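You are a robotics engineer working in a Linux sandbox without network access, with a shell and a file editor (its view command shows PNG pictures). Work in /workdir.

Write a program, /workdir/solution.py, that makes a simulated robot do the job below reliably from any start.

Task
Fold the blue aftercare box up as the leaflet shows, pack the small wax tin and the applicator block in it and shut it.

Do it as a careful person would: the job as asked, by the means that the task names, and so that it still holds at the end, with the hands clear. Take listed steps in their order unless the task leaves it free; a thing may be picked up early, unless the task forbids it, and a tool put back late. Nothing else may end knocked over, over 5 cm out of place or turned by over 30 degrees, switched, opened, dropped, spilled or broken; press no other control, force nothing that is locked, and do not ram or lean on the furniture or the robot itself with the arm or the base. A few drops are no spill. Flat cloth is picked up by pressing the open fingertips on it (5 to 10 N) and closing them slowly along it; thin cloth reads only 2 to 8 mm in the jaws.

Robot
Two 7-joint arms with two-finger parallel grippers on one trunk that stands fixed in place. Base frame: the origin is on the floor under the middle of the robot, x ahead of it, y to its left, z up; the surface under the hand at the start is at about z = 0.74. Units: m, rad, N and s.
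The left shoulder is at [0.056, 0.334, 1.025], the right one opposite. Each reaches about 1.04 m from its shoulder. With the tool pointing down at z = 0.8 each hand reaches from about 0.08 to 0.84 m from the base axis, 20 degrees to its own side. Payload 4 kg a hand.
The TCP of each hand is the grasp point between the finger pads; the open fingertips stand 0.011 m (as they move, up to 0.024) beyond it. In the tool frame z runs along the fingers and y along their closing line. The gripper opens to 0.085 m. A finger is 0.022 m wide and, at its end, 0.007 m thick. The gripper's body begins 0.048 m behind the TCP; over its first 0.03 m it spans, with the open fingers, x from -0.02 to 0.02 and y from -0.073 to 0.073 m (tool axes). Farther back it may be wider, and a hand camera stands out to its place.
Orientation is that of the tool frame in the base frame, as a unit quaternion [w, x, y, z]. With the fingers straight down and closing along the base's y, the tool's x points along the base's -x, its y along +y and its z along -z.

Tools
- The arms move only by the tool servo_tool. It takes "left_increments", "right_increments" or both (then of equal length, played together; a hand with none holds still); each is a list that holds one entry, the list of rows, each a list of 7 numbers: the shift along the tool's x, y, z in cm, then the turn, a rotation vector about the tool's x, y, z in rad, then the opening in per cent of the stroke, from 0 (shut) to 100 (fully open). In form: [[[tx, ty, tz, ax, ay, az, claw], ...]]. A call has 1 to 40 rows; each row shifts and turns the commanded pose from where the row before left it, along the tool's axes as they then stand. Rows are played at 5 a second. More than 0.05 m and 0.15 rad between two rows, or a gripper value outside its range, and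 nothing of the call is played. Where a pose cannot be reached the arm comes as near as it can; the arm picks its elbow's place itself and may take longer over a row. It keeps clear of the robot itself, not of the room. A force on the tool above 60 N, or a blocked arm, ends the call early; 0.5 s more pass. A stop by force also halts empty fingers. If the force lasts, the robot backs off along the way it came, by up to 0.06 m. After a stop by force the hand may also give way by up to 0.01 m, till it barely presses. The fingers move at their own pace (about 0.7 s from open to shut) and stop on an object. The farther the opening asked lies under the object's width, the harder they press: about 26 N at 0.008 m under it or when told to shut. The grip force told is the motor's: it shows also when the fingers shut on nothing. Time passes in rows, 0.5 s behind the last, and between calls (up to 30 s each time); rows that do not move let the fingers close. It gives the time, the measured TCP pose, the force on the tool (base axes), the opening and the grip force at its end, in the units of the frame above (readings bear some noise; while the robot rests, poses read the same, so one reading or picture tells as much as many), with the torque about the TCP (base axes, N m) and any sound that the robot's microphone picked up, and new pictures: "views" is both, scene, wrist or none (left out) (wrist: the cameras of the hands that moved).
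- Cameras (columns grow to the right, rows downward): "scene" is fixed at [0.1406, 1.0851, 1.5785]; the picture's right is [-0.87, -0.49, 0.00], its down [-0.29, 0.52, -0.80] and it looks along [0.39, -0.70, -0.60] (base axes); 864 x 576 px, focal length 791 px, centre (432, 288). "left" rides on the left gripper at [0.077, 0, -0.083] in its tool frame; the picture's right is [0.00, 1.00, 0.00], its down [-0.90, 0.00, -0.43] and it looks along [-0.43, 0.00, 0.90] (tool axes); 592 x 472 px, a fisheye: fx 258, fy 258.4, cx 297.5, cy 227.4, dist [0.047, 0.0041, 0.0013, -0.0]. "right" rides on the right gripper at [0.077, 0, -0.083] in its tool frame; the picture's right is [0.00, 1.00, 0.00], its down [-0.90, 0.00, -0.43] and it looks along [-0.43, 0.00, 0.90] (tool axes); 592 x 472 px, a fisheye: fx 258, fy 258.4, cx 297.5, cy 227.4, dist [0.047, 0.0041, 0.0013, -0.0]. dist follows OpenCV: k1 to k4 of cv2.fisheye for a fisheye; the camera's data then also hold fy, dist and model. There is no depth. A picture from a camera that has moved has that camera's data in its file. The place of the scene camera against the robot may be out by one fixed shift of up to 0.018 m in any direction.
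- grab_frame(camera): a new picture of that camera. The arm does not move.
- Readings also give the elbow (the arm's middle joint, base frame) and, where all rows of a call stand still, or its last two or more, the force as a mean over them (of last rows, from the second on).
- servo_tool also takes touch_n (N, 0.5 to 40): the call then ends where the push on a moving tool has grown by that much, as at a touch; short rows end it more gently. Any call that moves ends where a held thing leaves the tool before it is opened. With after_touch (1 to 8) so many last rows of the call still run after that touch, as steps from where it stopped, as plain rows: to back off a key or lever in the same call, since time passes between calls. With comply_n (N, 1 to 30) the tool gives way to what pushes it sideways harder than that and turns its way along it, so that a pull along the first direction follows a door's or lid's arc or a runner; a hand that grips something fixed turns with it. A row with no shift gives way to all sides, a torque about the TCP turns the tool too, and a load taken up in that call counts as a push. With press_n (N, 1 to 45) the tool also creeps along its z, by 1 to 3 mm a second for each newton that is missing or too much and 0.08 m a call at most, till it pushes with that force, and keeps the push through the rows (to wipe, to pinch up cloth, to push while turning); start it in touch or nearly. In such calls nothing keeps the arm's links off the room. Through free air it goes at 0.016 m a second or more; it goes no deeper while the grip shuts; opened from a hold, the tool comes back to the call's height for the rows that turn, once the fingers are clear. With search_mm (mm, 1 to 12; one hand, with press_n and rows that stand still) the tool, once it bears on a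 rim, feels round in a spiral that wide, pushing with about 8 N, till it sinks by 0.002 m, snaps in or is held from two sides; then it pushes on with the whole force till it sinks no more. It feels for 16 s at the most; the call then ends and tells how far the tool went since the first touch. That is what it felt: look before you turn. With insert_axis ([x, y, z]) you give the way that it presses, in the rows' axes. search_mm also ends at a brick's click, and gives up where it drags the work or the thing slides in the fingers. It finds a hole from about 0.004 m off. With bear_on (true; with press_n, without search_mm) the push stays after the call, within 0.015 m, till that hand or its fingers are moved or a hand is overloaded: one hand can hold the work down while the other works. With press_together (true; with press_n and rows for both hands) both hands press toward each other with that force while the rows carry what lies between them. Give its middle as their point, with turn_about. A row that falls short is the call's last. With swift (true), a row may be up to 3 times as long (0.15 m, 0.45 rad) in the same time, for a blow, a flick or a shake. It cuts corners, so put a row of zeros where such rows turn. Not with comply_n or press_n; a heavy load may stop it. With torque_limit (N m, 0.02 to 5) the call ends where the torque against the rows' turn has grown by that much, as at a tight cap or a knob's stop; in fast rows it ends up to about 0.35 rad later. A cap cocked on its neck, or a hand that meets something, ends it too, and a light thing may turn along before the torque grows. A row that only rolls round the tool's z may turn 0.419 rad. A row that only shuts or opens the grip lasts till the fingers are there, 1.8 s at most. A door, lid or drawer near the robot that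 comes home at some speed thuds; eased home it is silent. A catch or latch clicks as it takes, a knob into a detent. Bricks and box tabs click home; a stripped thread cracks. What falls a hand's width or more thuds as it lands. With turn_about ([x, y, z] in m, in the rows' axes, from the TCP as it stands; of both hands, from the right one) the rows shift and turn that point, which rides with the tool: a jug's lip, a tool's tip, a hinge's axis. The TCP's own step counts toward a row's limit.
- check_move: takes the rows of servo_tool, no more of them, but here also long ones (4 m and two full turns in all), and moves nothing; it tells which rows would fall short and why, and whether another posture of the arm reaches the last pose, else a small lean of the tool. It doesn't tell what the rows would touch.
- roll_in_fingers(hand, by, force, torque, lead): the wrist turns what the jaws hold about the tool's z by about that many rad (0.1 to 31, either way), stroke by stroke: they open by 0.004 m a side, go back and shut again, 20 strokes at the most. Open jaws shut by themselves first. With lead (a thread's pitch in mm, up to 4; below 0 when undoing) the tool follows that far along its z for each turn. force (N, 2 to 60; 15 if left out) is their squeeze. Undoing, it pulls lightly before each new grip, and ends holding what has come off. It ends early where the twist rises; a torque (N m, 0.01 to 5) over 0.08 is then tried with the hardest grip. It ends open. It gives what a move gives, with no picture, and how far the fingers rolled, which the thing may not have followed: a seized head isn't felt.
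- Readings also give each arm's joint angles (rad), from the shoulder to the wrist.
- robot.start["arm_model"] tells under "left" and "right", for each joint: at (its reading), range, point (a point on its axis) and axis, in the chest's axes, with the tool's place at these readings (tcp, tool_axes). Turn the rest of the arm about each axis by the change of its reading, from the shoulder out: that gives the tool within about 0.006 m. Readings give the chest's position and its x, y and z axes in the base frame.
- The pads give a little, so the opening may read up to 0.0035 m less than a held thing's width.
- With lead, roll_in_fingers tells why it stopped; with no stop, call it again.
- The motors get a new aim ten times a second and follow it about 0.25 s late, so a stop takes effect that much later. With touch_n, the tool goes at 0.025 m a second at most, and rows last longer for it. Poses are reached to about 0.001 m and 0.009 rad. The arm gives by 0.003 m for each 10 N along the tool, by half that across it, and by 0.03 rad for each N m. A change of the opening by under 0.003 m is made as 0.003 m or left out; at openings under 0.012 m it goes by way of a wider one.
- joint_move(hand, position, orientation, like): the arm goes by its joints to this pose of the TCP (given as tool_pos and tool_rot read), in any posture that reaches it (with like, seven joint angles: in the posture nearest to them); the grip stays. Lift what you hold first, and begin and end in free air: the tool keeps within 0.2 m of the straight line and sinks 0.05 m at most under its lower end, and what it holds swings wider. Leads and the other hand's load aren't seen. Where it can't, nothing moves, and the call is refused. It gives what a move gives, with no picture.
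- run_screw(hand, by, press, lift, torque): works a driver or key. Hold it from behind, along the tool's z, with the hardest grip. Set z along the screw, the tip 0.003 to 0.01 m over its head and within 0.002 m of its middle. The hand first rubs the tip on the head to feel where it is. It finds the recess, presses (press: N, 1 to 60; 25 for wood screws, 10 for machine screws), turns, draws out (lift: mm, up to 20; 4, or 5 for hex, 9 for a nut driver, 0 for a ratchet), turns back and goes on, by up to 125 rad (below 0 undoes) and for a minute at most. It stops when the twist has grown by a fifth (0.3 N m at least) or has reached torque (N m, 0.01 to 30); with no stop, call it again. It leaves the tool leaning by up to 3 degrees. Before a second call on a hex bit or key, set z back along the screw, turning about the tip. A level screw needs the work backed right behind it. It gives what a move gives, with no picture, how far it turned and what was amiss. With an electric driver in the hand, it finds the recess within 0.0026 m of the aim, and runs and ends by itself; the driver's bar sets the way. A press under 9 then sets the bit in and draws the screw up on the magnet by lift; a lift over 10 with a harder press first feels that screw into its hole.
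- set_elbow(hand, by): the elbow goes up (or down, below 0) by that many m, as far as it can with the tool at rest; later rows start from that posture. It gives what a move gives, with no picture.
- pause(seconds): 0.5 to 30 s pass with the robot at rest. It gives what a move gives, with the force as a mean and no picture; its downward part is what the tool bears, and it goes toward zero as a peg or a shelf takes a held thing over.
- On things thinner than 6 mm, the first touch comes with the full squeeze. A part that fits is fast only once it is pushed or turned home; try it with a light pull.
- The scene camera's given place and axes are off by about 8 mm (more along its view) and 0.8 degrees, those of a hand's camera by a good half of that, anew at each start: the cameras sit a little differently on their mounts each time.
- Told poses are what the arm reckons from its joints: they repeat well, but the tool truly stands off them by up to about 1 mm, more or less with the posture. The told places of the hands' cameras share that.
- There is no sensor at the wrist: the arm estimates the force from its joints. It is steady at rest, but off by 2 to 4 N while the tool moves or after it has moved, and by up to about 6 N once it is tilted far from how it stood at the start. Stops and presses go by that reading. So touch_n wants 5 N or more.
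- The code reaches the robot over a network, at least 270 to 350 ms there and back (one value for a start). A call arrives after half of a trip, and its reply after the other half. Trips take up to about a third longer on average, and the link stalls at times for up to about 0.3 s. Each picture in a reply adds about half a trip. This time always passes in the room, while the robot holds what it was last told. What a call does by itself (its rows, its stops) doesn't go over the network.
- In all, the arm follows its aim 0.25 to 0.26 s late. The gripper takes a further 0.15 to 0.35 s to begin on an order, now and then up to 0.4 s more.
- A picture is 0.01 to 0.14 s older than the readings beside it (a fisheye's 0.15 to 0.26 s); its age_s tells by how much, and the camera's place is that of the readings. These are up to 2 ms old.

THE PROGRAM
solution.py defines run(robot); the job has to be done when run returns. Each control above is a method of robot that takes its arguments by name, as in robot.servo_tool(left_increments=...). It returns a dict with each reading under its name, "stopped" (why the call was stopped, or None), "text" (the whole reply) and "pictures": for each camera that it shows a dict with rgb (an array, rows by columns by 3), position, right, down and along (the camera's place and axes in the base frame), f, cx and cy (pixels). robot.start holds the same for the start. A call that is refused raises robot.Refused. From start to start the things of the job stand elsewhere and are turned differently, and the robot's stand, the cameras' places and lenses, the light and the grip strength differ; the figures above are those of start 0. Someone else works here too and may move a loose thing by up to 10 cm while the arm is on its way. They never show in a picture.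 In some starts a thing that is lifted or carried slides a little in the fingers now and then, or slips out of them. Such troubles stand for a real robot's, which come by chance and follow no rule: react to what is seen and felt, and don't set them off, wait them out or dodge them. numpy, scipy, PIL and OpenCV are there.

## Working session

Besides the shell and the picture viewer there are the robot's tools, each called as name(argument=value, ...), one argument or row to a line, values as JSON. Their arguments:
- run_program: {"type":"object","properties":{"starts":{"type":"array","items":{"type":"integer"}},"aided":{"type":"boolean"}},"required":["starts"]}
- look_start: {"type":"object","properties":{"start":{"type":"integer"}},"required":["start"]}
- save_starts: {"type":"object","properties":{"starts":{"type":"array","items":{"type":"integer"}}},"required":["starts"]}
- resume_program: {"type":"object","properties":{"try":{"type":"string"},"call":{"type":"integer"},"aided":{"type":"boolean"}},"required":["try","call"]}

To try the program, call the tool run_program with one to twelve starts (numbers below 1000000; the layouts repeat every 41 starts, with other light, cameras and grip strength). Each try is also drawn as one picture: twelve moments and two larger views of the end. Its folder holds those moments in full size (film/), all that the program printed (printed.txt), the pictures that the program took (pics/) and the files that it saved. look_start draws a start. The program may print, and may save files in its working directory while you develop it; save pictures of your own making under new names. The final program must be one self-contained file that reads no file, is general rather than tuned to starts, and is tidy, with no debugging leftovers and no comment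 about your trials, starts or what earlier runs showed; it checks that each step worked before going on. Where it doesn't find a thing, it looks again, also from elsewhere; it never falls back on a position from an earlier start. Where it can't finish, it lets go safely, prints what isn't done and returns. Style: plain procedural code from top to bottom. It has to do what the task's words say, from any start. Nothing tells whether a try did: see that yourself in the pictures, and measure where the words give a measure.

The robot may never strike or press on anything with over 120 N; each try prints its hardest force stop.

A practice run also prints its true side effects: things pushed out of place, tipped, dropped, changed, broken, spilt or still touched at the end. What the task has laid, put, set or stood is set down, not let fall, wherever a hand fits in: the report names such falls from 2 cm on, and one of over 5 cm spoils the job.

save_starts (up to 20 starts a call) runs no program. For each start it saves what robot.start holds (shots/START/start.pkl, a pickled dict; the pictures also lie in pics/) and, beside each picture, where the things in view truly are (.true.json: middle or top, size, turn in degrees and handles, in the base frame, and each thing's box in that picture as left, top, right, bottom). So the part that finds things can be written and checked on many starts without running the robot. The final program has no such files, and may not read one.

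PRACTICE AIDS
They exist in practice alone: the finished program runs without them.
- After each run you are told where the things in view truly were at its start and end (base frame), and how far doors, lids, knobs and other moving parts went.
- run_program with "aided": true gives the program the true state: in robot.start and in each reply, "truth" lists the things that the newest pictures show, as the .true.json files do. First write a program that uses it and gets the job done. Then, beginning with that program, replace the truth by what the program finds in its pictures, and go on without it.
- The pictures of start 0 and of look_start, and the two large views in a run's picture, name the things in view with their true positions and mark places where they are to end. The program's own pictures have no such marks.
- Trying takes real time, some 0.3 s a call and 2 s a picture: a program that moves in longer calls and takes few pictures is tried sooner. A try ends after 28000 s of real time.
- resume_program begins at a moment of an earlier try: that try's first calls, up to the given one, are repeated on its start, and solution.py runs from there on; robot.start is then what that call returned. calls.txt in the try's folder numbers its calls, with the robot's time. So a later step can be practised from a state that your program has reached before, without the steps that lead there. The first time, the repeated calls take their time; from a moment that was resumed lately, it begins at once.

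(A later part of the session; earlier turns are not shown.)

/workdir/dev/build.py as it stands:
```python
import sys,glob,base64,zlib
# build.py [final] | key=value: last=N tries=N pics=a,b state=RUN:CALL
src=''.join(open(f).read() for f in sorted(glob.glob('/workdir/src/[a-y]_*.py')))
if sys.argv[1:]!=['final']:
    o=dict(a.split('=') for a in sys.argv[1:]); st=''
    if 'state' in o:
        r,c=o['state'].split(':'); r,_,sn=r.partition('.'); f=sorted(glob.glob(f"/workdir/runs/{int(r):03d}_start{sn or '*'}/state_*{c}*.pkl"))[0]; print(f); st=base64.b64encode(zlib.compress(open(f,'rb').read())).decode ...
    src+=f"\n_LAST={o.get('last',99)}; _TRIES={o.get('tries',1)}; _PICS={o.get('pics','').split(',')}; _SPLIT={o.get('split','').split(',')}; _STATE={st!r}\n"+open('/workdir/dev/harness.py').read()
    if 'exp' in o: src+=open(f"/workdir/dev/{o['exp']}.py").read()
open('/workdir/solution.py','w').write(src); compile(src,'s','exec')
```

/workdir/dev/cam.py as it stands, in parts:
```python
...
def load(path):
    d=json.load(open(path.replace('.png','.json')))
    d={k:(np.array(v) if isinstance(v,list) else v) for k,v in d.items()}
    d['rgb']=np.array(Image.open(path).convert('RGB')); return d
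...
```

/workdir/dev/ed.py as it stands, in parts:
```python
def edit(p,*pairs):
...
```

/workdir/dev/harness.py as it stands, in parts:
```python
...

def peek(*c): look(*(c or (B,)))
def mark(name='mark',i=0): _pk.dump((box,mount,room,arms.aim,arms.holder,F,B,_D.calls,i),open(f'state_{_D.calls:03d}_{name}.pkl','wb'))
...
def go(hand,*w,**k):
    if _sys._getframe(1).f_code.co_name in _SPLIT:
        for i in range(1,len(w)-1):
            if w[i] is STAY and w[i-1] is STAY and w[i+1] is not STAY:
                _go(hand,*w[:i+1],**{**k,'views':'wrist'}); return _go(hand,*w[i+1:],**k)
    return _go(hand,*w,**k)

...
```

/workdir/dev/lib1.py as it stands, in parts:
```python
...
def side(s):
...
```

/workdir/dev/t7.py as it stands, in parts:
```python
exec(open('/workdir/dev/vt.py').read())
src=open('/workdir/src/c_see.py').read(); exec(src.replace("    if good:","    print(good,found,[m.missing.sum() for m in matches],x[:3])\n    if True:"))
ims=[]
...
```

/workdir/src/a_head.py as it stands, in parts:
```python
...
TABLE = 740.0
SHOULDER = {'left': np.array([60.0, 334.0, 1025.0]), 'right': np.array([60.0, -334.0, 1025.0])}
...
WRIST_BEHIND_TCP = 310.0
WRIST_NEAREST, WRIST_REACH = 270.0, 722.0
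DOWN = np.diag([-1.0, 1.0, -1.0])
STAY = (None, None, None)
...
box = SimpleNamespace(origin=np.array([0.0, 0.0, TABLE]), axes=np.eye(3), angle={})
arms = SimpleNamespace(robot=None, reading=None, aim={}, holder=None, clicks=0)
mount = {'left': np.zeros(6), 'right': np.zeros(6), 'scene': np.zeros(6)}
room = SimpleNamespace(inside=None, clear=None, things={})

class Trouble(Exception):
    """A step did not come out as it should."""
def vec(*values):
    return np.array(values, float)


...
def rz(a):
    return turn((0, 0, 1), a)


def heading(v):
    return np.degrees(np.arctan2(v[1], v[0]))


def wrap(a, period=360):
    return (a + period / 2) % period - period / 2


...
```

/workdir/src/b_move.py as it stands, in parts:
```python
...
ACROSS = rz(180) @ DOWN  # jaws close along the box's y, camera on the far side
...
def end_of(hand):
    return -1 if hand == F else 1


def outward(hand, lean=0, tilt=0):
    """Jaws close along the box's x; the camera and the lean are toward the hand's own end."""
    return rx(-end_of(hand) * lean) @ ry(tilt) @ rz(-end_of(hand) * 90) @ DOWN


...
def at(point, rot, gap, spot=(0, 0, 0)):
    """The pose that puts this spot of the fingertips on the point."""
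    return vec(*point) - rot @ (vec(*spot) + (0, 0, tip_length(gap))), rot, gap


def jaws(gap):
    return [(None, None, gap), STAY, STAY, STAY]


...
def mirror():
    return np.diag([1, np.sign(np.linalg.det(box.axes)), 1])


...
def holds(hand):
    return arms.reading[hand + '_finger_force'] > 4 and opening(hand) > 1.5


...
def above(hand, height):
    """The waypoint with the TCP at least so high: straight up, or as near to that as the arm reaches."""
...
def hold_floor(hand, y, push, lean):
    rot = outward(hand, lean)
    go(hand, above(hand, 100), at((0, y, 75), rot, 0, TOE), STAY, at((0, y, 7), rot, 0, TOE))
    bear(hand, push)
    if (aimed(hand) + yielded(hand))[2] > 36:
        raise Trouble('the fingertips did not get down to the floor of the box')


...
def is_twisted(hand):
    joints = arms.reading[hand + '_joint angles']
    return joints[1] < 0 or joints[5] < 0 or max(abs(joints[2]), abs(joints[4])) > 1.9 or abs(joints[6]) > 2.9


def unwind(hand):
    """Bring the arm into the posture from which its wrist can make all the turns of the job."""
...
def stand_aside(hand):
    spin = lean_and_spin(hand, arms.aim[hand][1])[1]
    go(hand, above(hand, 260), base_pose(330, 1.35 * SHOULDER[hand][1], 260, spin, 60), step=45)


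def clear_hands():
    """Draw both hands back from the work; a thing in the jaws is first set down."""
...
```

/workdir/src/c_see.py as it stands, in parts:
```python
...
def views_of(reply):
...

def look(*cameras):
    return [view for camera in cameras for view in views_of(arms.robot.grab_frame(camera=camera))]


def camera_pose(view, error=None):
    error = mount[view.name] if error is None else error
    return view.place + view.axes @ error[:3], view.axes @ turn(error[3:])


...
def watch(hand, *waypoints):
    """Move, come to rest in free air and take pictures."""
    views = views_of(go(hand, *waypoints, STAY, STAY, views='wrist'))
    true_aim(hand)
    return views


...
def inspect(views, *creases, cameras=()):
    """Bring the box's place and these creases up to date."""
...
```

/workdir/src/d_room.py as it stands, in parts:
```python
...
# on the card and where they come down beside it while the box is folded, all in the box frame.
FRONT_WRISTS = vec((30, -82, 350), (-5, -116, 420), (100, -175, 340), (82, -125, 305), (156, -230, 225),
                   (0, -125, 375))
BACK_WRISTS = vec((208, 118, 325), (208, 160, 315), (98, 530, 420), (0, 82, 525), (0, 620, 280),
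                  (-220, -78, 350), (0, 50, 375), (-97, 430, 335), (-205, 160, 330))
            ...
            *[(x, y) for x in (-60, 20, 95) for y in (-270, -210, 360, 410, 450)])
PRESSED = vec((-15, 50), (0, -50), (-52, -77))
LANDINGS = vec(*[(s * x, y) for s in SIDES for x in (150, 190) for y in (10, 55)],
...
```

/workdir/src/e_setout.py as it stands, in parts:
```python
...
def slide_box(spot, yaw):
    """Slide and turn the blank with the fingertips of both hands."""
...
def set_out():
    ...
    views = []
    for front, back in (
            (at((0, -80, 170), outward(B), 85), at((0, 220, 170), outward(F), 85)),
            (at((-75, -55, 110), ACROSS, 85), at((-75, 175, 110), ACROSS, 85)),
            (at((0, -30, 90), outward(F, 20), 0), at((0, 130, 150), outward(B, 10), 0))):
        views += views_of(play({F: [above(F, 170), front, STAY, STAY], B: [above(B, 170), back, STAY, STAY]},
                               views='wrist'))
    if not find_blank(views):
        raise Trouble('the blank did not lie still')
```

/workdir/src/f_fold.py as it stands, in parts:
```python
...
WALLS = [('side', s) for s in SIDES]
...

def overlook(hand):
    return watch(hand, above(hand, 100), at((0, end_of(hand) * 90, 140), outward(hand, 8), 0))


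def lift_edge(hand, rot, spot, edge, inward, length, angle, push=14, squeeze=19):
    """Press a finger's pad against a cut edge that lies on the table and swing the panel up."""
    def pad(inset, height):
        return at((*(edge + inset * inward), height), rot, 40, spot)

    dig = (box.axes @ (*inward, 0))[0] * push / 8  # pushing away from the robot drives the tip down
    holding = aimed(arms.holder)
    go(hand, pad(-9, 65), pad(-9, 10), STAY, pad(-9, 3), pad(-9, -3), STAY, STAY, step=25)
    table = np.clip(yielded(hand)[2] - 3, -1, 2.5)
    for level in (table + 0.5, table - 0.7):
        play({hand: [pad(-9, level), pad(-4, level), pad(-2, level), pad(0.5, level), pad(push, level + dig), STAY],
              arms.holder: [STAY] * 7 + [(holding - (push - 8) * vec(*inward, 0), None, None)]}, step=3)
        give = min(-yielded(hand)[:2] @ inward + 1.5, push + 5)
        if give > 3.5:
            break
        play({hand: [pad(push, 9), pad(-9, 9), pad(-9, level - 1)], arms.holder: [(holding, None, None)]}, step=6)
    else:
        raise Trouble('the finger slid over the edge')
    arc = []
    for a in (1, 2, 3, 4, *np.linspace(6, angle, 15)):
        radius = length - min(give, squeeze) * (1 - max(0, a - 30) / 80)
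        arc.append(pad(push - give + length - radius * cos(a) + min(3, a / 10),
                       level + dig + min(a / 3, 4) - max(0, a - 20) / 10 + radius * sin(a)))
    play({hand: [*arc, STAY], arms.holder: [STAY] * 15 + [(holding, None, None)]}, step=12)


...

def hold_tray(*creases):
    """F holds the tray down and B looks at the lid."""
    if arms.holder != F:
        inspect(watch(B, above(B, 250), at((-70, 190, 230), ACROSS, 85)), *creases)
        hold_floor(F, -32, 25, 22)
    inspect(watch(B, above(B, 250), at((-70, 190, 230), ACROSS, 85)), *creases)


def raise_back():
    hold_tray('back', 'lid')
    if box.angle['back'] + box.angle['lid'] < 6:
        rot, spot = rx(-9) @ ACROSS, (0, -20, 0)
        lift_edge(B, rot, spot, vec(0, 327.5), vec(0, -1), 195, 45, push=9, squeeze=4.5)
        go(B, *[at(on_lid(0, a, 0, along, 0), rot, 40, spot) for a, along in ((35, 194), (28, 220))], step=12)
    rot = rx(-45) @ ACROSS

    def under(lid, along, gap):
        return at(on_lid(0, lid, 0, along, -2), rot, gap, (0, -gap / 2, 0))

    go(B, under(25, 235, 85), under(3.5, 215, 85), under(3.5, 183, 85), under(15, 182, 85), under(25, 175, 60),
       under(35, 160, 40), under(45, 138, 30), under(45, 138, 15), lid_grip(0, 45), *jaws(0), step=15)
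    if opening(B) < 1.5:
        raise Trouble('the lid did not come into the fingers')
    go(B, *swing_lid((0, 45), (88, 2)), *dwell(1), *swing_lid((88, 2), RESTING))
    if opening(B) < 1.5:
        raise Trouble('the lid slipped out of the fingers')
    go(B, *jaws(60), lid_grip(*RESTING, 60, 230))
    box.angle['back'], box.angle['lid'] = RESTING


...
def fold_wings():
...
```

resume_program(
  try="089_start8",
  call=78,
  aided=true,
)

```text
start 8: the program ran to its end; ended at 368 s after 14 calls; force stops 0; side effects: none; picture: runs/091_start8/film.png
truly, at the start (base frame, m): blue aftercare box middle [0.628, 0.048, 0.741], turned 20.0 degrees; small wax tin middle [0.84, -0.188, 0.749], turned -146.0 degrees; blue aftercare box inside top [0.627, 0.05, 0.743], turned 20.0 degrees; applicator block middle [0.603, -0.264, 0.749], turned 165.0 degrees; blue aftercare box left back ear middle [0.495, 0.113, 0.741], turned to 0.0 degrees (shut 90.0, open 0.0); blue aftercare box left lid wing middle [0.469, 0.216, 0.741], turned to 0.0 degrees (shut 90.0, open 0.0); blue aftercare box lid middle [0.556, 0.245, 0.741], turned to -0.0 degrees (shut 90.0, open 0.0); blue aftercare box back wall middle [0.591, 0.149, 0.741], turned to -0.0 degrees (shut 90.0, open 0.0); blue aftercare box left side middle [0.532, 0.013, 0.741], turned to -0.0 degrees (shut 90.0, open 0.0); blue aftercare box lid flap middle [0.523, 0.336, 0.741], turned to 0.0 degrees (shut 90.0, open 0.0); blue aftercare box left front ear middle [0.568, -0.088, 0.741], turned to -0.0 degrees (shut 90.0, open 0.0); blue aftercare box right lid wing middle [0.641, 0.279, 0.741], turned to 0.0 degrees (shut 90.0, open 0.0); blue aftercare box right back ear middle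 [0.687, 0.183, 0.741], turned to 0.0 degrees (shut 90.0, open 0.0); blue aftercare box right side middle [0.724, 0.083, 0.741], turned to -0.0 degrees (shut 90.0, open 0.0); blue aftercare box inner wall middle [0.684, -0.107, 0.741], turned to -0.0 degrees (shut 90.0, open 0.0); blue aftercare box front wall middle [0.664, -0.053, 0.741], turned to -0.0 degrees (shut 90.0, open 0.0)
truly, at the end (base frame, m): blue aftercare box middle [0.554, 0.121, 0.742], turned 4.0 degrees; small wax tin middle [0.84, -0.188, 0.749], turned -146.0 degrees; blue aftercare box inside top [0.554, 0.123, 0.743], turned 4.0 degrees; applicator block middle [0.603, -0.264, 0.749], turned 165.0 degrees; blue aftercare box wall top middle [0.56, 0.043, 0.793], turned to 88.0 degrees (shut 90.0, open 0.0); blue aftercare box right front ear middle [0.608, 0.046, 0.767], turned to 89.6 degrees (shut 90.0, open 0.0); blue aftercare box inner wall middle [0.56, 0.046, 0.768], turned to 91.1 degrees (shut 90.0, open 0.0); blue aftercare box front wall middle [0.561, 0.039, 0.767], turned to 89.4 degrees (shut 90.0, open 0.0); blue aftercare box left front ear middle [0.513, 0.039, 0.767], turned to 89.6 degrees (shut 90.0, open 0.0); blue aftercare box right side middle [0.631, 0.127, 0.767], turned to 89.2 degrees (shut 90.0, open 0.0); blue aftercare box left side middle [0.478, 0.115, 0.767], turned to 89.2 degrees (shut 90.0, open 0.0); blue aftercare box right back ear middle [0.597, 0.202, 0.767], turned to 92.0 degrees (shut 90.0, open 0.0); blue aftercare box left back ear middle [0.5, 0.194, 0.767], turned to 92.3 degrees (shut 90.0, open 0.0); blue aftercare box back wall middle [0.546, 0.228, 0.742], turned to 0.0 degrees (shut 90.0, open 0.0); blue aftercare box left lid wing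 middle [0.447, 0.326, 0.742], turned to 0.0 degrees (shut 90.0, open 0.0); blue aftercare box lid middle [0.538, 0.33, 0.741], turned to -0.0 degrees (shut 90.0, open 0.0)
truly, parts that move: blue aftercare box left back ear turns from 90 (shut) to 0 (open) degrees: 0 at the start, 0 to 92.3 on the way, 92.3 at the end; blue aftercare box left lid wing turns from 90 (shut) to 0 (open) degrees: 0 at the start, 0 to 0 on the way, 0 at the end; blue aftercare box lid turns from 90 (shut) to 0 (open) degrees: -0 at the start, -0 to 0.1 on the way, -0 at the end; blue aftercare box back wall turns from 90 (shut) to 0 (open) degrees: -0 at the start, -0.6 to -0 on the way, 0 at the end; blue aftercare box left side turns from 90 (shut) to 0 (open) degrees: -0 at the start, -0 to 89.2 on the way, 89.2 at the end; blue aftercare box lid flap turns from 90 (shut) to 0 (open) degrees: 0 at the start, 0 to 0 on the way, 0 at the end; blue aftercare box left front ear turns from 90 (shut) to 0 (open) degrees: -0 at the start, -0 to 94 on the way, 89.6 at the end; blue aftercare box right lid wing turns from 90 (shut) to 0 (open) degrees: 0 at the start, 0 to 0.1 on the way, 0.1 at the end
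The box is folded, packed and shut.
```

```bash
cd /workdir && dev/l 91 . 60 200; python3 dev/build.py tries=1 state=89.5:088_lock exp=x44 pics=bear,press_tabs
```

```text
/workdir/runs/091_start8
79 326s roll_over<lock_front F[32.4 -189.3 65.3] e[-0.6 0.7 1.3] f[0 2 -1] o44.9/0 hold[0.8 37.8][-3 1 31] 
80 335s roll_over<lock_front F[32.8 -66.8 58.2] e[-0.2 3.1 6.3] f[2 3 6] o36.7/2 hold[0.8 37.8][-3 1 31] 
81 338s roll_over<lock_front F[34.4 -65.1 48.1] e[1.4 3.9 14.7] f[-1 3 16] o33.9/6 hold[0.8 37.8][-2 1 31] 
82 340s roll_over<lock_front F[34.5 -75.8 41.7] e[1.5 2.6 7.2] f[3 3 8] o12.5/26 hold[0.8 37.8][-3 1 31] 
83 343s let_go<press_tabs B[0.7 37.4 90] e[-0.1 -0.4 0] f[-2 0 0] o0.0/28 
84 345s press_tabs<lock_front B[-60.2 38.9 115.2] e[0.7 0 0.3] f[-1 1 0] o0.0/28 
 T front=90.5 top=59.3 inner=120.2 s-=87.8 e--=90.0 e-+=92.3 s+=87.8 e+-=90.0 e++=92.0 box[1.3 1. 2.] -0.4d t0
85 347s press_tabs<lock_front B[-61.1 -76.6 86.7] e[-0.2 -0.4 -0.2] f[-1 1 0] o0.0/28 
 T box[1.3 1. 2.] -0.4d t0
86 350s bear<press_tabs B[-61.4 -76.3 78.2] e[4.7 -4.2 15.3] f[-3 2 27] o0.0/28 
 T top=60.3 inner=119.2 box[1.3 1. 2.] -0.4d t0
87 352s bear<press_tabs B[-61.7 -76 77.9] e[8.4 -6.6 23.8] f[-2 1 38] o0.0/28 
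 T top=60.9 inner=118.7 box[1.3 1. 2.] -0.4d t0
88 355s press_tabs<lock_front F[34.4 -76.8 40.8] e[1.4 1.6 6.3] f[1 2 0] o14.0/0 hold[-61.8 -74.8][-1 2 33] heard: click, click
 T top=89.1 inner=91.1 s-=89.2 s+=89.2 box[1.3 1. 2.] -0.4d t0
89 357s let_go<press_tabs B[-61 -75.6 100.2] e[0.8 -0.8 0.2] f[-1 0 -1] o0.0/28 
90 360s press_tabs<lock_front B[-59.2 120.6 191.9] e[0.5 0.2 0.3] f[-1 1 1] o40.2/0 
 T front=89.4 top=88.0 box[0.4 2.1 2.] -0.4d t0
91 364s press_tabs<lock_front F[33 -78 111.4] e[0 0.4 1.4] f[1 1 -1] o30.0/0 
 T box[0.4 2.1 2.] -0.4d t0
92 368s experiment B[-69.5 189.4 241.1] e[0.5 -0.6 0.1] f[-1 0 0] o85.0/0 
 T box[0.4 2.1 2.] -0.4d t0
 SEE box[-0.8 -0.7 2.] -0.9d t0 back 0/0
/workdir/runs/089_start5/state_088_lock_front.pkl
```

resume_program(
  try="089_start5",
  call=88,
  aided=true,
)

```text
start 5: the program ran to its end; ended at 384 s after 14 calls; force stops 0; side effects: none; picture: runs/092_start5/film.png
truly, at the start (base frame, m): blue aftercare box middle [0.638, 0.133, 0.741], turned 24.0 degrees; small wax tin middle [0.59, -0.123, 0.749], turned 62.0 degrees; blue aftercare box inside top [0.637, 0.135, 0.743], turned 24.0 degrees; applicator block middle [0.748, -0.128, 0.749], turned 90.0 degrees; blue aftercare box left back ear middle [0.501, 0.191, 0.741], turned to 0.0 degrees (shut 90.0, open 0.0); blue aftercare box left lid wing middle [0.469, 0.292, 0.741], turned to 0.0 degrees (shut 90.0, open 0.0); blue aftercare box back wall middle [0.595, 0.232, 0.741], turned to -0.0 degrees (shut 90.0, open 0.0); blue aftercare box lid middle [0.554, 0.325, 0.741], turned to 0.0 degrees (shut 90.0, open 0.0); blue aftercare box left side middle [0.544, 0.093, 0.741], turned to -0.0 degrees (shut 90.0, open 0.0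); blue aftercare box lid flap middle [0.515, 0.415, 0.741], turned to 0.0 degrees (shut 90.0, open 0.0); blue aftercare box left front ear middle [0.587, -0.006, 0.741], turned to -0.0 degrees (shut 90.0, open 0.0); blue aftercare box right lid wing middle [0.637, 0.365, 0.741], turned to 0.0 degrees (shut 90.0, open 0.0); blue aftercare box right back ear middle [0.688, 0.272, 0.741], turned to 0.0 degrees (shut 90.0, open 0.0); blue aftercare box right side middle [0.731, 0.174, 0.741], turned to -0.0 degrees (shut 90.0, open 0.0); blue aftercare box inner wall middle [0.703, -0.017, 0.741], turned to 0.0 degrees (shut 90.0, open 0.0); blue aftercare box front wall middle [0.68, 0.035, 0.741], turned to -0.0 degrees (shut 90.0, open 0.0)
truly, at the end (base frame, m): blue aftercare box middle [0.548, 0.128, 0.742], turned 1.0 degrees; small wax tin middle [0.59, -0.123, 0.749], turned 62.0 degrees; blue aftercare box inside top [0.548, 0.13, 0.743], turned 1.0 degrees; applicator block middle [0.748, -0.128, 0.749], turned 90.0 degrees; blue aftercare box wall top middle [0.549, 0.05, 0.793], turned to 80.4 degrees (shut 90.0, open 0.0); blue aftercare box right front ear middle [0.597, 0.05, 0.768], turned to 89.6 degrees (shut 90.0, open 0.0); blue aftercare box inner wall middle [0.549, 0.053, 0.768], turned to 98.6 degrees (shut 90.0, open 0.0); blue aftercare box front wall middle [0.549, 0.046, 0.767], turned to 89.5 degrees (shut 90.0, open 0.0); blue aftercare box left front ear middle [0.501, 0.049, 0.768], turned to 89.6 degrees (shut 90.0, open 0.0); blue aftercare box right side middle [0.625, 0.129, 0.767], turned to 88.8 degrees (shut 90.0, open 0.0); blue aftercare box left side middle [0.471, 0.127, 0.767], turned to 88.8 degrees (shut 90.0, open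 0.0); blue aftercare box right back ear middle [0.595, 0.206, 0.768], turned to 93.0 degrees (shut 90.0, open 0.0); blue aftercare box left back ear middle [0.498, 0.204, 0.768], turned to 92.4 degrees (shut 90.0, open 0.0); blue aftercare box back wall middle [0.546, 0.235, 0.742], turned to -0.0 degrees (shut 90.0, open 0.0); blue aftercare box left lid wing middle [0.453, 0.339, 0.742], turned to 0.1 degrees (shut 90.0, open 0.0); blue aftercare box lid middle [0.545, 0.337, 0.741], turned to 0.0 degrees (shut 90.0, open 0.0)
truly, parts that move: blue aftercare box left back ear turns from 90 (shut) to 0 (open) degrees: 0 at the start, -27.9 to 156.9 on the way, 92.4 at the end; blue aftercare box left lid wing turns from 90 (shut) to 0 (open) degrees: 0 at the start, 0 to 0.1 on the way, 0.1 at the end; blue aftercare box back wall turns from 90 (shut) to 0 (open) degrees: -0 at the start, -0.2 to -0 on the way, -0 at the end; blue aftercare box lid turns from 90 (shut) to 0 (open) degrees: 0 at the start, 0 to 0.1 on the way, 0 at the end; blue aftercare box left side turns from 90 (shut) to 0 (open) degrees: -0 at the start, -0 to 146.8 on the way, 88.8 at the end; blue aftercare box lid flap turns from 90 (shut) to 0 (open) degrees: 0 at the start, 0 to 0 on the way, 0 at the end; blue aftercare box left front ear turns from 90 (shut) to 0 (open) degrees: -0 at the start, -27.9 to 157.6 on the way, 89.6 at the end; blue aftercare box right lid wing turns from 90 (shut) to 0 (open) degrees: 0 at the start, 0 to 0.1 on the way, 0.1 at the end
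The box is folded, packed and shut.
```

```bash
cd /workdir && dev/l 92 . 60 200
```

```text
/workdir/runs/092_start5
89 344s roll_over<lock_front F[33 -189.9 63.8] e[0 0 -0.2] f[2 0 1] o44.9/0 hold[0.1 38][1 -1 30] 
90 352s roll_over<lock_front F[33.2 -67.1 57.9] e[0.2 2.7 6] f[0 3 9] o37.2/2 hold[0.2 38][1 -1 30] 
91 355s roll_over<lock_front F[34.3 -64.5 50] e[1.3 4.5 16.6] f[-5 0 21] o36.4/7 hold[0.2 38][1 -1 30] 
92 356s roll_over<lock_front F[35.1 -68.4 42.3] e[2.1 10 7.8] f[0 0 2] o27.2/20 hold[0.4 38.5][1 0 4] LEFT 3
93 360s roll_over<lock_front F[35.8 -76.8 38.7] e[2.8 1.6 4.2] f[2 1 6] o9.2/17 hold[0.7 38.8][1 2 33] 
94 363s let_go<press_tabs B[0.9 38.4 87.7] e[0.2 -0.4 -2.3] f[1 0 -1] o0.0/17 
95 365s press_tabs<lock_front B[-60.7 38.3 113.3] e[0.1 -0.5 -1.6] f[1 -1 -1] o0.0/17 
 T front=90.5 top=59.9 inner=119.6 s-=87.9 e--=90.0 e-+=92.4 s+=87.9 e+-=90.0 e++=93.0 box[0.8 1.1 2.] 0.2d t0
96 367s press_tabs<lock_front B[-62 -76.6 84.8] e[-1.1 -0.4 -2.1] f[0 0 0] o0.0/17 
 T box[0.8 1.1 2.] 0.2d t0
97 370s bear<press_tabs B[-62.1 -76.7 78.7] e[4.2 -4.3 15.7] f[-2 0 29] o0.0/17 
 T top=61.5 inner=118.1 box[0.8 1.1 2.] 0.2d t0
98 372s bear<press_tabs B[-62.4 -76.2 76.5] e[7.2 -4.9 21.6] f[-1 1 39] o0.0/17 heard: click, click
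 T front=89.6 top=81.2 inner=99.2 s-=88.8 s+=88.8 box[0.8 1.1 2.] 0.2d t0
99 374s let_go<press_tabs B[-63.1 -77.1 98.6] e[-0.7 -0.9 -1.4] f[0 0 0] o0.0/17 
100 376s press_tabs<lock_front B[-59 119.9 190.1] e[0.7 -0.4 -1.5] f[-1 0 1] o40.0/0 
 T top=81.9 inner=98.5 box[-0.1 2.2 2.] 0.2d t0
101 380s press_tabs<lock_front F[33.6 -77.7 110.3] e[0.6 0.7 0.3] f[0 -1 1] o30.4/0 
 T top=80.4 box[-0.2 1.2 2.] 0.2d t0
102 384s experiment B[-69.4 188.8 238.8] e[0.6 -1.2 -2.2] f[1 0 -1] o85.2/0 
 T box[-0.2 1.2 2.] 0.2d t0
 SEE box[-0.9 -0.4 2.] -0.0d t0 back 0/-0
```

```bash
cd /workdir && grep -E "^==|   J" runs/089_start30/dev.log | cut -c1-110 | sed -n 9,30p; dev/l 89.30 "== fold_wings" 16; for s in 5 11 36; do grep -A1 -E "^== (raise_back|fold_wings|fold_flap|pack_tin|shut)" runs/089_start$s/dev.log | grep J | cut -c1-110; echo; done
```

```text
   J [ 0.1  0.8 -0.1  1.7 -0.6  0.8 -1. ] [ 0.7  0.7  0.1  1.4 -0.2  1.  -2.3]
== fold_front_ears at call 96 [523.9 112.3] -12.4
   J [ 0.1  0.7  0.   1.6 -0.5  0.9 -1.1] [ 0.7  0.7  0.1  1.4 -0.2  1.  -2.3]
== raise_front at call 108 [524.1 113.1] -12.2
   J [ 0.3  0.6  0.2  1.5 -0.3  1.1 -1.3] [ 0.5  0.9 -0.2  1.6 -0.4  0.4 -2. ]
== lock_front at call 116 [524.1 113.1] -12.2
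   J [-0.   0.6 -0.2  1.6 -0.   1.   0.1] [ 0.5  0.9 -0.1  1.6 -0.4  0.4 -2. ]
== raise_back at call 131 [522.3 114.2] -12.5
   J [ 0.3  0.7 -0.   1.5  0.   0.9 -0.1] [ 0.3  0.4 -0.6  2.2  1.4  0.4  1.6]
== fold_wings at call 143 [521.1 112.6] -12.1
   J [ 0.2  0.8  0.1  1.7 -0.7  0.8 -1. ] [-0.8  0.6 -0.8  2.1 -0.6  0.6  0.3]
== TROUBLE right hand out of reach, approached as far as the arm can: row 11 (row 11: joint 7 at its end (1 is
== fold_wings at call 158 [520.1 108.4] -11.5
   J [ 0.2  0.5  0.2  1.4 -0.5  1.3 -1.3] [-0.5  0.2 -0.7  1.6  0.2  1.4  1.3]
== fold_flap at call 185 [515.6  98.8] -13.2
   J [ 0.2  0.8  0.   1.7 -0.6  0.7 -1. ] [ 0.2  0.4 -0.6  1.6  0.2  1.2 -1.1]
== pack_tin at call 196 [514.7  95.1] -13.1
   J [ 0.2  0.5  0.2  1.4 -0.5  1.3 -1.3] [ 0.4  0.3 -0.3  1.5  0.1  1.4 -1. ]
== pack_block at call 214 [514.4  94.9] -13.0
   J [ 0.  -0.   0.4  2.   0.   1.2 -0.9] [ 0.7  1.  -0.3  0.9  0.3  1.3  0.4]
== shut at call 226 [512.3  95.7] -12.5
   J [-0.  -0.   0.4  2.   0.   1.2 -0.9] [ 0.7  0.8  0.1  1.2 -0.   1.1 -0.9]
/workdir/runs/089_start30
== fold_wings at call 143 [521.1 112.6] -12.1
 J [0.2 0.8 0.1 1.7 -0.7 0.8 -1.] [-0.8 0.6 -0.8 2.1 -0.6 0.6 0.3]
144 536s hold_tray<see_lid B[-69.6 189.9 241] e[0.4 -0.1 0] f[-1 0 -1] o85.3/0 hold[-0.2 -28.6][0 3 25] 
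 T back=29.9 box[0.1 0.6 1.] 0.1d t0
 SEE box[-0.4 -0. 1.] 0.2d t0 back 31/30 lid 10/-99 w- -3/0 w+ -2/-99
145 547s break_wing<fold_wings B[-97.4 210.1 117.9] e[0.6 -0.4 0.7] f[3 0 0] o2.7/30 hold[-0.8 -29.3][0 2 25] 
146 553s break_wing<fold_wings B[-83.9 198.5 138.6] e[2.7 -3 -0.1] f[3 -10 -7] o3.2/30 hold[-1.1 -26.1][-1 6 24] 
147 557s break_wing<fold_wings B[-86.5 289.9 229] e[0.1 0.3 0.6] f[1 -2 0] o20.0/0 hold[-1.2 -26][0 7 23] 
148 561s hold_tray<see_lid B[-69.4 189.7 241.5] e[0.6 -0.3 0.5] f[0 0 2] o85.3/0 hold[-1.3 -26.1][0 7 24] 
 T flap=-1.2 w-=53.3 box[0.4 3.9 1.] 1.2d t0
 SEE box[0.9 0.3 1.] 0.5d t0 back 32/30 lid 7/-99 w- 50/53 w+ -2/-99
149 571s break_wing<fold_wings B[98.6 214 114] e[0.6 -0.1 0.4] f[1 -1 0] o3.2/31 hold[-0.4 -30][0 7 24] 
150 575s break_wing<fold_wings B[77.9 198.6 134.1] e[-8.7 -7.4 -1.4] f[-1 -10 -7] o3.2/30 hold[-0.8 -28.8][0 7 24] right hand out of reach, approached as far as the arm c
== TROUBLE right hand out of reach, approached as far as the arm can: row 11 (row 11: joint 7 at its end (1 is at the shoulder); short by 0.002 m and 0.087 rad)
151 577s clear_hands B[78.1 198.9 134.2] e[0.3 0.3 0.1] f[3 -2 0] o25.1/1 hold[-0.8 -28.8][0 7 24] 
152 579s let_go<clear_hands B[81.1 203.9 148.3] e[3 5 4.1] f[2 -3 0] o25.1/0 hold[-0.8 -28.9][0 7 23] 
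   J [ 0.6  1.  -0.2  1.   0.2  1.2 -0.7] [-0.3  0.2 -0.2  2.3 -1.1  0.5 -1.2]
   J [ 0.5  1.  -0.1  1.4 -0.4  0.6 -1.8] [-0.8  0.9 -0.5  1.3 -0.3  1.4  0.5]
   J [ 0.6  1.  -0.1  1.3 -0.5  0.7 -1.8] [-0.2  0.3 -0.3  1.7  0.1  1.1 -0.1]
   J [ 0.6  0.7  0.1  1.1 -0.4  1.2 -2. ] [-0.   0.3 -0.   1.5  0.   1.3 -0. ]
   J [ 0.8  1.2 -0.3  0.5  0.3  1.5 -0.9] [-0.6  0.  -0.2  1.9 -0.   1.2  0.4]

   J [ 0.7  1.1 -0.2  0.6  0.2  1.4 -0.8] [-0.3  0.3  0.2  2.2 -1.   0.8 -1.1]
   J [ 0.6  1.  -0.2  1.2 -0.3  0.7 -2. ] [-0.8  0.9 -0.2  1.  -0.4  1.7  0.7]
   J [ 0.7  1.1 -0.1  1.1 -0.3  0.7 -2. ] [-0.3  0.3 -0.1  1.7  0.   1.1  0.2]
   J [ 0.7  0.8 -0.   0.8 -0.3  1.3 -2.2] [-0.1  0.3  0.2  1.5 -0.   1.3  0.2]
   J [-0.4  0.   0.   2.  -0.   1.2  2. ] [ 0.2  0.6  0.1  1.6 -0.1  0.9 -0.1]

   J [ 0.6  0.9 -0.1  1.   0.1  1.2 -0.8] [-0.1  0.2  0.2  2.3 -1.1  0.7 -1.1]
   J [ 0.6  0.9 -0.   1.4 -0.5  0.6 -1.8] [-0.7  0.9 -0.2  1.2 -0.5  1.6  0.7]
   J [ 0.6  0.9 -0.   1.4 -0.5  0.6 -1.9] [-0.2  0.3 -0.2  1.7  0.1  1.1  0.1]
   J [ 0.7  0.7  0.1  1.1 -0.4  1.1 -2.1] [ 0.   0.2  0.1  1.6 -0.   1.3  0.2]
   J [ 0.8  1.2 -0.1  0.5  0.1  1.5 -0.9] [-0.2  0.   0.3  2.  -0.   1.2  0.5]
```

```bash
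cd /workdir && cat > dev/t13.py <<'E'
import numpy as np,sys,glob
src=''.join(open(f).read() for f in sorted(glob.glob('/workdir/src/[a-y]_*.py'))); exec(src)
rows=[l.split() for l in open(sys.argv[1])]
rows=[r for r in rows if len(r)==5 and r[0] not in('set_out','pack_tin','pack_block')]
for (x,y,yaw) in((548,128,0),(532,224,0),(452,-16,4),(484,32,-8),(524,-113,12),(600,50,0),(500,100,-15)):
    o=vec(x,y,TABLE); out=f'{x},{y},{yaw}: '
    for h,sh,W in(('F',SHOULDER['right'],FRONT_WRISTS),('B',SHOULDER['left'],BACK_WRISTS)):
        R=[r for r in rows if r[1]==h]; P=np.array([r[2:] for r in R],float)
        d=np.linalg.norm(o+P@rz(yaw).T-sh,axis=1); m=np.linalg.norm(o+W@rz(yaw).T-sh,axis=1)
        out+=f'\n   {h} near {d.min():.0f}/{m.min():.0f} {R[d.argmin()][0]} {P[d.argmin()]} far {d.max():.0f}/{m.max():.0f} {R[d.argmax()][0]} {P[d.argmax()]}'
    print(out)
E
python3 dev/t13.py runs/089_start5/wrists.txt; grep -E "^ B" runs/092_start5/wrists.txt | sort -k2 -n | head -2;  python3 - <<'E'
import pickle,numpy as np
s=pickle.load(open('/workdir/shots/0/start.pkl','rb'))
np.set_printoptions(precision=3,suppress=True)
for h in('left','right'):
    print(h,s['arm_model'][h])
E
```

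```text
548,128,0: 
   F near 391/600 fold_wings [-140. -296.  221.] far 708/687 shut [-25.   9. 540.]
   B near 284/290 fold_sides [-211.  151.  317.] far 708/703 fold_sides [211. 151. 384.]
532,224,0: 
   F near 428/647 fold_wings [-140. -296.  221.] far 766/711 shut [-11.  24. 473.]
   B near 266/275 fold_sides [-211.  151.  317.] far 719/721 fold_wings [ 98. 529. 416.]
452,-16,4: 
   F near 262/454 fold_wings [-163. -246.  221.] far 581/576 fold_wings [ 163. -246.  221.]
   B near 256/274 lock_front [-204.  254.  441.] far 628/631 fold_sides [211. 151. 384.]
484,32,-8: 
   F near 269/482 fold_wings [-140. -296.  221.] far 607/562 shut [-25.   9. 540.]
   B near 268/273 fold_sides [-211.  151.  317.] far 686/682 fold_sides [211. 151. 384.]
524,-113,12: 
   F near 365/508 fold_wings [-163. -246.  221.] far 678/668 fold_wings [ 163. -246.  221.]
   B near 287/288 fold_wings [-98. 449. 362.] far 695/706 fold_sides [211. 151. 384.]
600,50,0: 
   F near 407/606 fold_wings [-163. -246.  221.] far 719/715 fold_wings [ 163. -246.  221.]
   B near 356/360 fold_sides [-211.  151.  317.] far 769/767 fold_sides [211. 151. 384.]
500,100,-15: 
   F near 300/522 fold_wings [-140. -296.  221.] far 665/570 shut [-25.   9. 540.]
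   B near 279/288 fold_sides [-211.  151.  317.] far 729/730 fold_wings [ 98. 529. 416.]
 B -170 -24 344
 B -170 -24 344
left {'at': [-0.78418, 0.68661, -1.29381, 1.46869, 0.65956, 1.47672, 2.63457], 'range': [[-3.05433, 3.05433], [-2.19911, 2.19911], [-3.05433, 3.05433], [0.03491, 2.53073], [-3.05433, 3.05433], [-2.04204, 2.04204], [-3.05433, 3.05433]], 'point': [[0.06, 0.33, -0.1284], [0.0562, 0.3338, 0.0], [0.1461, 0.4325, 0.1627], [0.2384, 0.5221, 0.3293], [0.4177, 0.4168, 0.3137], [0.5098, 0.3655, 0.3038], [0.5098, 0.3653, 0.1363]], 'axis': [[0.0, 0.0, -1.0], [-0.7062, 0.708, 0.0], [0.4488, 0.4477, 0.7734], [0.3336, 0.719, -0.6097], [0.8705, -0.4832, -0.0936], [0.4854, 0.8743, 0.0004], [0.0006, 0.0002, -1.0]], 'slides': [False, False, False, False, False, False, False], 'tcp': [0.5099, 0.3654, -0.0057], 'tool_axes': [[-1.0, -0.0002, -0.0006], [-0.0002, 1.0, 0.0002], [0.0006, 0.0002, -1.0]]}
right {'at': [0.21939, 0.42761, -0.5058, 1.43309, 0.20822, 1.33396, 2.40524], 'range': [[-3.05433, 3.05433], [-2.19911, 2.19911], [-3.05433, 3.05433], [0.03491, 2.53073], [-3.05433, 3.05433], [-2.04204, 2.04204], [-3.05433, 3.05433]], 'point': [[0.06, -0.33, -0.1284], [0.0612, -0.3352, 0.0], [0.1477, -0.3225, 0.1914], [0.2289, -0.2986, 0.3841], [0.3752, -0.1578, 0.3366], [0.4514, -0.0886, 0.3117], [0.4513, -0.0884, 0.1443]], 'axis': [[0.0, 0.0, 1.0], [-0.2177, 0.976, 0.0], [-0.4048, -0.0903, -0.9099], [-0.6208, 0.7578, 0.201], [-0.7206, -0.6525, 0.2345], [-0.6712, 0.7413, 0.0], [-0.0002, -0.0001, 1.0]], 'slides': [False, False, False, False, False, False, False], 'tcp': [0.4513, -0.0884, 0.0022], 'tool_axes': [[-1.0, 0.0005, -0.0002], [0.0005, 1.0, 0.0001], [0.0002, 0.0001, -1.0]]}
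```

```bash
cd /workdir && python3 - <<'E'
exec(open('dev/ed.py').read())
edit('a_head.py',("WRIST_NEAREST, WRIST_REACH = 270.0, 722.0","WRIST_NEAREST, WRIST_REACH = 265.0, 722.0"),
("room = SimpleNamespace(inside=None, clear=None, things={})","room = SimpleNamespace(inside=None, clear=None, things={}, workplace=None)"))
edit('d_room.py',(("FRONT_WRISTS = ","SWEPT = "),'''FRONT_WRISTS = vec((33, -75, 350), (-5, -116, 420), (100, -175, 340), (82, -125, 305), (163, -246, 221),
                   (-163, -246, 221), (-140, -296, 221))
BACK_WRISTS = vec((208, 118, 325), (211, 151, 384), (98, 530, 420), (0, 82, 525), (0, 620, 280),
                  (-170, -24, 344), (0, 50, 375), (-97, 430, 335), (-211, 151, 317))
'''),("(-52, -77))","(-59, -77))"))
edit('f_fold.py',(("def overlook","def lift_edge"),'''def view_from(hand, height, pose):
    """Pictures from a pose over the box; an arm that arrives there twisted is unwound first."""
    views = watch(hand, above(hand, height), pose)
    if not is_twisted(hand):
        return views
    go(hand, above(hand, 260))
    unwind(hand)
    return watch(hand, pose)


def overlook(hand):
    return view_from(hand, 100, at((0, end_of(hand) * 90, 140), outward(hand, 8), 0))


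def put_back():
    """If the open box has strayed from where both arms reach it, draw it back by its near side."""
    if room.workplace is None or box.angle.get('lid', 0) > 45:
        return
    spot, yaw = room.workplace
    if np.linalg.norm(spot - box.origin[:2]) < 25 and abs(wrap(yaw - heading(box.axes[:, 0]))) < 6:
        return
    clear_hands()
    if box.angle.get(WALLS[0], 0) < 70:
        return slide_box(spot, yaw)
    stand_aside(B)
    inspect(overlook(F), *WALLS)
    go(F, at((-78, -10, 120), outward(F), 36), at((-78, -10, 22), outward(F), 36), *jaws(0), step=20)
    if not holds(F):
        raise Trouble('the side of the box did not come into the fingers')
    box.origin, box.axes = vec(*spot, TABLE), rz(yaw) @ mirror()
    go(F, at((-78, -10, 22), outward(F), 0), STAY, step=8)
    go(F, *jaws(36), above(F, 140), step=15)


'''),
(("def hold_tray","def raise_back"),'''def hold_tray(*creases):
    """F holds the tray down and B looks at the lid."""
    def look():
        inspect(view_from(B, 250, at((-70, 190, 230), ACROSS, 85)), *creases)

    if arms.holder != F:
        look()
        hold_floor(F, -32, 25, 22)
    look()


'''))
edit('e_setout.py',("        raise Trouble('the blank did not lie still')\n","        raise Trouble('the blank did not lie still')\n    room.workplace = spot, yaw\n"))
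edit('g_pack.py',("                step()\n","                put_back()\n                step()\n"))
edit('c_see.py',(("def look(","def camera_pose"),""))
edit('dev/harness.py',("def peek(*c): look(*(c or (B,)))","def peek(*c): return [v for k in (c or (B,)) for v in views_of(arms.robot.grab_frame(camera=k))]"))
E
cat > dev/x45.py <<'E'

def experiment():
    room.workplace = vec(548,128), 0
    clear_hands()
    inspect(overlook(F))
    put_back()
    fold_wings()
E
ls runs/089_start8/state*; python3 dev/build.py tries=1 state=89.8:144_fold exp=x45
```

```text
runs/089_start8/state_000_set_out.pkl
runs/089_start8/state_017_fold_sides.pkl
runs/089_start8/state_045_fold_back_ears.pkl
runs/089_start8/state_058_fold_front_ears.pkl
runs/089_start8/state_070_raise_front.pkl
runs/089_start8/state_078_lock_front.pkl
runs/089_start8/state_092_raise_back.pkl
runs/089_start8/state_104_fold_wings.pkl
runs/089_start8/state_128_fold_wings.pkl
runs/089_start8/state_144_fold_wings.pkl
runs/089_start8/state_160_fold_wings.pkl
/workdir/runs/089_start8/state_144_fold_wings.pkl
```

resume_program(
  try="089_start8",
  call=144,
  aided=true,
)

```text
start 8: the program ran to its end; ended at 686 s after 39 calls; force stops 0; side effects: care box is still touched; picture: runs/093_start8/film.png
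truly, at the start (base frame, m): blue aftercare box middle [0.628, 0.048, 0.741], turned 20.0 degrees; small wax tin middle [0.84, -0.188, 0.749], turned -146.0 degrees; blue aftercare box inside top [0.627, 0.05, 0.743], turned 20.0 degrees; applicator block middle [0.603, -0.264, 0.749], turned 165.0 degrees; blue aftercare box left back ear middle [0.495, 0.113, 0.741], turned to 0.0 degrees (shut 90.0, open 0.0); blue aftercare box left lid wing middle [0.469, 0.216, 0.741], turned to 0.0 degrees (shut 90.0, open 0.0); blue aftercare box lid middle [0.556, 0.245, 0.741], turned to -0.0 degrees (shut 90.0, open 0.0); blue aftercare box back wall middle [0.591, 0.149, 0.741], turned to -0.0 degrees (shut 90.0, open 0.0); blue aftercare box left side middle [0.532, 0.013, 0.741], turned to -0.0 degrees (shut 90.0, open 0.0); blue aftercare box lid flap middle [0.523, 0.336, 0.741], turned to 0.0 degrees (shut 90.0, open 0.0); blue aftercare box left front ear middle [0.568, -0.088, 0.741], turned to -0.0 degrees (shut 90.0, open 0.0); blue aftercare box right lid wing middle [0.641, 0.279, 0.741], turned to 0.0 degrees (shut 90.0, open 0.0); blue aftercare box right back ear middle [0.687, 0.183, 0.741], turned to 0.0 degrees (shut 90.0, open 0.0); blue aftercare box right side middle [0.724, 0.083, 0.741], turned to -0.0 degrees (shut 90.0, open 0.0); blue aftercare box inner wall middle [0.684, -0.107, 0.741], turned to -0.0 degrees (shut 90.0, open 0.0); blue aftercare box front wall middle [0.664, -0.053, 0.741], turned to -0.0 degrees (shut 90.0, open 0.0)
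truly, at the end (base frame, m): blue aftercare box middle [0.546, 0.139, 0.741], turned 0.0 degrees; small wax tin middle [0.84, -0.188, 0.749], turned -146.0 degrees; blue aftercare box inside top [0.546, 0.141, 0.743], turned 0.0 degrees; applicator block middle [0.603, -0.264, 0.749], turned 165.0 degrees; blue aftercare box inner wall middle [0.547, 0.064, 0.767], turned to 85.2 degrees (shut 90.0, open 0.0); blue aftercare box front wall middle [0.547, 0.057, 0.767], turned to 89.5 degrees (shut 90.0, open 0.0); blue aftercare box wall top middle [0.547, 0.061, 0.792], turned to 94.0 degrees (shut 90.0, open 0.0); blue aftercare box left front ear middle [0.5, 0.06, 0.767], turned to 89.6 degrees (shut 90.0, open 0.0); blue aftercare box right front ear middle [0.594, 0.061, 0.767], turned to 89.6 degrees (shut 90.0, open 0.0); blue aftercare box left side middle [0.47, 0.139, 0.767], turned to 89.9 degrees (shut 90.0, open 0.0); blue aftercare box right side middle [0.623, 0.14, 0.767], turned to 89.7 degrees (shut 90.0, open 0.0); blue aftercare box left back ear middle [0.498, 0.216, 0.767], turned to 91.9 degrees (shut 90.0, open 0.0); blue aftercare box right back ear middle [0.594, 0.217, 0.767], turned to 91.6 degrees (shut 90.0, open 0.0); blue aftercare box lid flap middle [0.545, 0.39, 0.888], turned to 0.0 degrees (shut 90.0, open 0.0); blue aftercare box back wall middle [0.546, 0.243, 0.754], turned to 30.4 degrees (shut 90.0, open 0.0); blue aftercare box left lid wing middle [0.476, 0.308, 0.837], turned to 97.5 degrees (shut 90.0, open 0.0)
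truly, parts that move: blue aftercare box left back ear turns from 90 (shut) to 0 (open) degrees: 0 at the start, 0 to 92.3 on the way, 91.9 at the end; blue aftercare box left lid wing turns from 90 (shut) to 0 (open) degrees: 0 at the start, 0 to 164 on the way, 97.5 at the end; blue aftercare box lid turns from 90 (shut) to 0 (open) degrees: -0 at the start, -0 to 44.6 on the way, 13.6 at the end; blue aftercare box back wall turns from 90 (shut) to 0 (open) degrees: -0 at the start, -0.5 to 60.1 on the way, 30.4 at the end; blue aftercare box left side turns from 90 (shut) to 0 (open) degrees: -0 at the start, -0 to 89.9 on the way, 89.9 at the end; blue aftercare box lid flap turns from 90 (shut) to 0 (open) degrees: 0 at the start, -1.2 to 4.9 on the way, 0 at the end; blue aftercare box left front ear turns from 90 (shut) to 0 (open) degrees: -0 at the start, -0 to 94 on the way, 89.6 at the end; blue aftercare box right lid wing turns from 90 (shut) to 0 (open) degrees: 0 at the start, 0 to 161.5 on the way, 96.1 at the end
The right hand could not draw back fully: right hand out of reach, approached as far as the arm can: row 3 (row 3: joint 4 at its end (1 is at the shoulder); short by 0.012 m and 0.0 rad)
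The box is folded, packed and shut.
```

```bash
cd /workdir && dev/l 93 . 70 150 | grep -v clear_hands
```

```text
/workdir/runs/093_start8
151 579s view_from<overlook F[0 -93.3 163.8] e[0 0.1 0] f[2 2 -2] o0.0/26 
 T front=89.5 top=94.1 inner=85.1 back=25.9 lid=13.8 s-=89.8 w-=97.5 e--=89.6 e-+=92.0 s+=89.8 e++=91.7 box[1.9 -48.5 2.] -0.1d t0
 SEE box[0.4 0.5 2.] -0.2d t0 
159 595s stand_aside<put_back B[-107 471.7 277.7] e[-0.1 -1.5 0.6] f[-1 0 0] o60.1/0 
160 597s view_from<overlook F[-0.3 -93.8 163.6] e[-0.3 -0.5 -0.2] f[1 2 -2] o0.0/26 
 T box[0.4 0.5 2.] -0.2d t0
 SEE box[0.3 0.9 2.] -0.4d t0 s- 90/90 s+ 90/90
161 603s put_back<experiment F[-78.4 -10 42.7] e[-0.4 0 -0.3] f[1 1 0] o2.7/30 
162 608s put_back<experiment F[-78.5 -9.5 45.7] e[-0.5 0.5 -0.3] f[2 2 -3] o2.7/29 
163 611s put_back<experiment F[-78.3 -9.8 140.4] e[-0.3 0.2 0.4] f[0 1 -3] o35.9/0 
164 614s view_from<hold_tray B[-69.2 188.6 241.7] e[0.8 -1.4 0.7] f[-2 0 -1] o84.6/0 
 T e+-=89.6 box[-3. 3. 1.] 0.0d t0
 SEE box[-0.9 0.7 1.] -0.8d t0 back 26/26 lid 13/13 w- 97/98 w+ 54/-99
165 618s hold_floor<hold_tray F[-0.4 -31.3 32.9] e[-0.4 -0.5 -0.5] f[1 4 -1] o0.0/28 
166 621s bear<hold_floor F[-0.4 -31.4 28.5] e[3.6 2.8 15.2] f[1 2 18] o0.0/25 
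167 622s bear<hold_floor F[-0.5 -31.6 28.4] e[5.1 4.7 19.7] f[0 4 24] o0.0/25 
168 625s view_from<hold_tray B[-70.2 190.4 240.9] e[-0.2 0.4 -0.1] f[-3 1 1] o84.6/0 hold[-0.5 -31.5][1 4 24] 
 T box[0.1 0.7 1.] -0.8d t0
 SEE box[0.1 -0.2 1.] -0.8d t0 back 25/26 lid 14/-99 w- 97/98 w+ 54/-99
169 635s fold_wings<experiment B[-0.5 246.8 117.9] e[-0.5 -0.1 0.7] f[-1 -2 0] o2.7/30 hold[-0.6 -32.4][1 4 24] 
170 638s fold_wings<experiment B[-0.9 96.2 212.6] e[-0.9 -0.4 0.3] f[-6 -1 -8] o3.1/30 hold[-0.7 -29.7][1 6 25] 
171 641s let_go<fold_wings F[-1 -30 95.5] e[-0.3 -0.3 0.5] f[1 3 0] o0.0/28 
172 644s fold_wings<experiment F[-0.8 -33.6 164.7] e[-0.8 -0.1 -0.3] f[4 4 -1] o0.0/28 
173 647s bend_wing<fold_wings F[120 53.5 157.5] e[-0.5 -0.5 1] f[3 4 -2] o0.0/27 
174 656s bend_wing<fold_wings F[51.7 64.2 157.4] e[2.3 -2.8 0.9] f[6 1 -2] o0.0/28 
175 664s bend_wing<fold_wings F[98.8 1.6 157.4] e[-0.2 0.8 0.9] f[2 3 0] o0.0/28 
176 665s fold_wings<experiment F[-1.2 -60.7 152.8] e[-1.2 0.1 0.8] f[4 6 -2] o0.0/28 
177 669s fold_wings<experiment B[0.2 239.9 141.9] e[0.2 0 -0.4] f[0 -1 -1] o2.7/29 
178 672s fold_wings<experiment B[0.1 305.6 207.1] e[0.1 0.7 -0.2] f[-1 -1 1] o49.5/0 
179 675s view_from<hold_tray B[-70.4 190.5 241.2] e[-0.4 0.5 0.2] f[-3 1 0] o85.0/0 
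 T box[0.2 7.8 1.] -0.8d t0
 SEE box[-0.4 0.3 1.] -0.8d t0 back 30/-99 lid 14/14 w- 97/98 w+ 96/-99
180 680s hold_floor<hold_tray F[-1 -30.4 32.7] e[-1 0.4 -0.7] f[1 3 -1] o0.0/28 
181 683s bear<hold_floor F[-1.1 -30.4 28.9] e[2.9 4 15.8] f[-1 3 20] o0.0/25 
182 684s bear<hold_floor F[-1.2 -30.4 28.8] e[5.1 4.5 19.2] f[1 3 23] o0.0/25 
183 686s view_from<hold_tray B[-70.3 190.2 241.3] e[-0.3 0.2 0.3] f[0 0 1] o85.0/0 hold[-1.2 -30.4][1 3 23] 
 T back=30.4 box[-0.4 0.3 1.] -0.8d t0
 SEE box[-0.8 -0.4 1.] -0.9d t0 back 29/30 lid 15/-99 w- 97/98 w+ 96/-99
```

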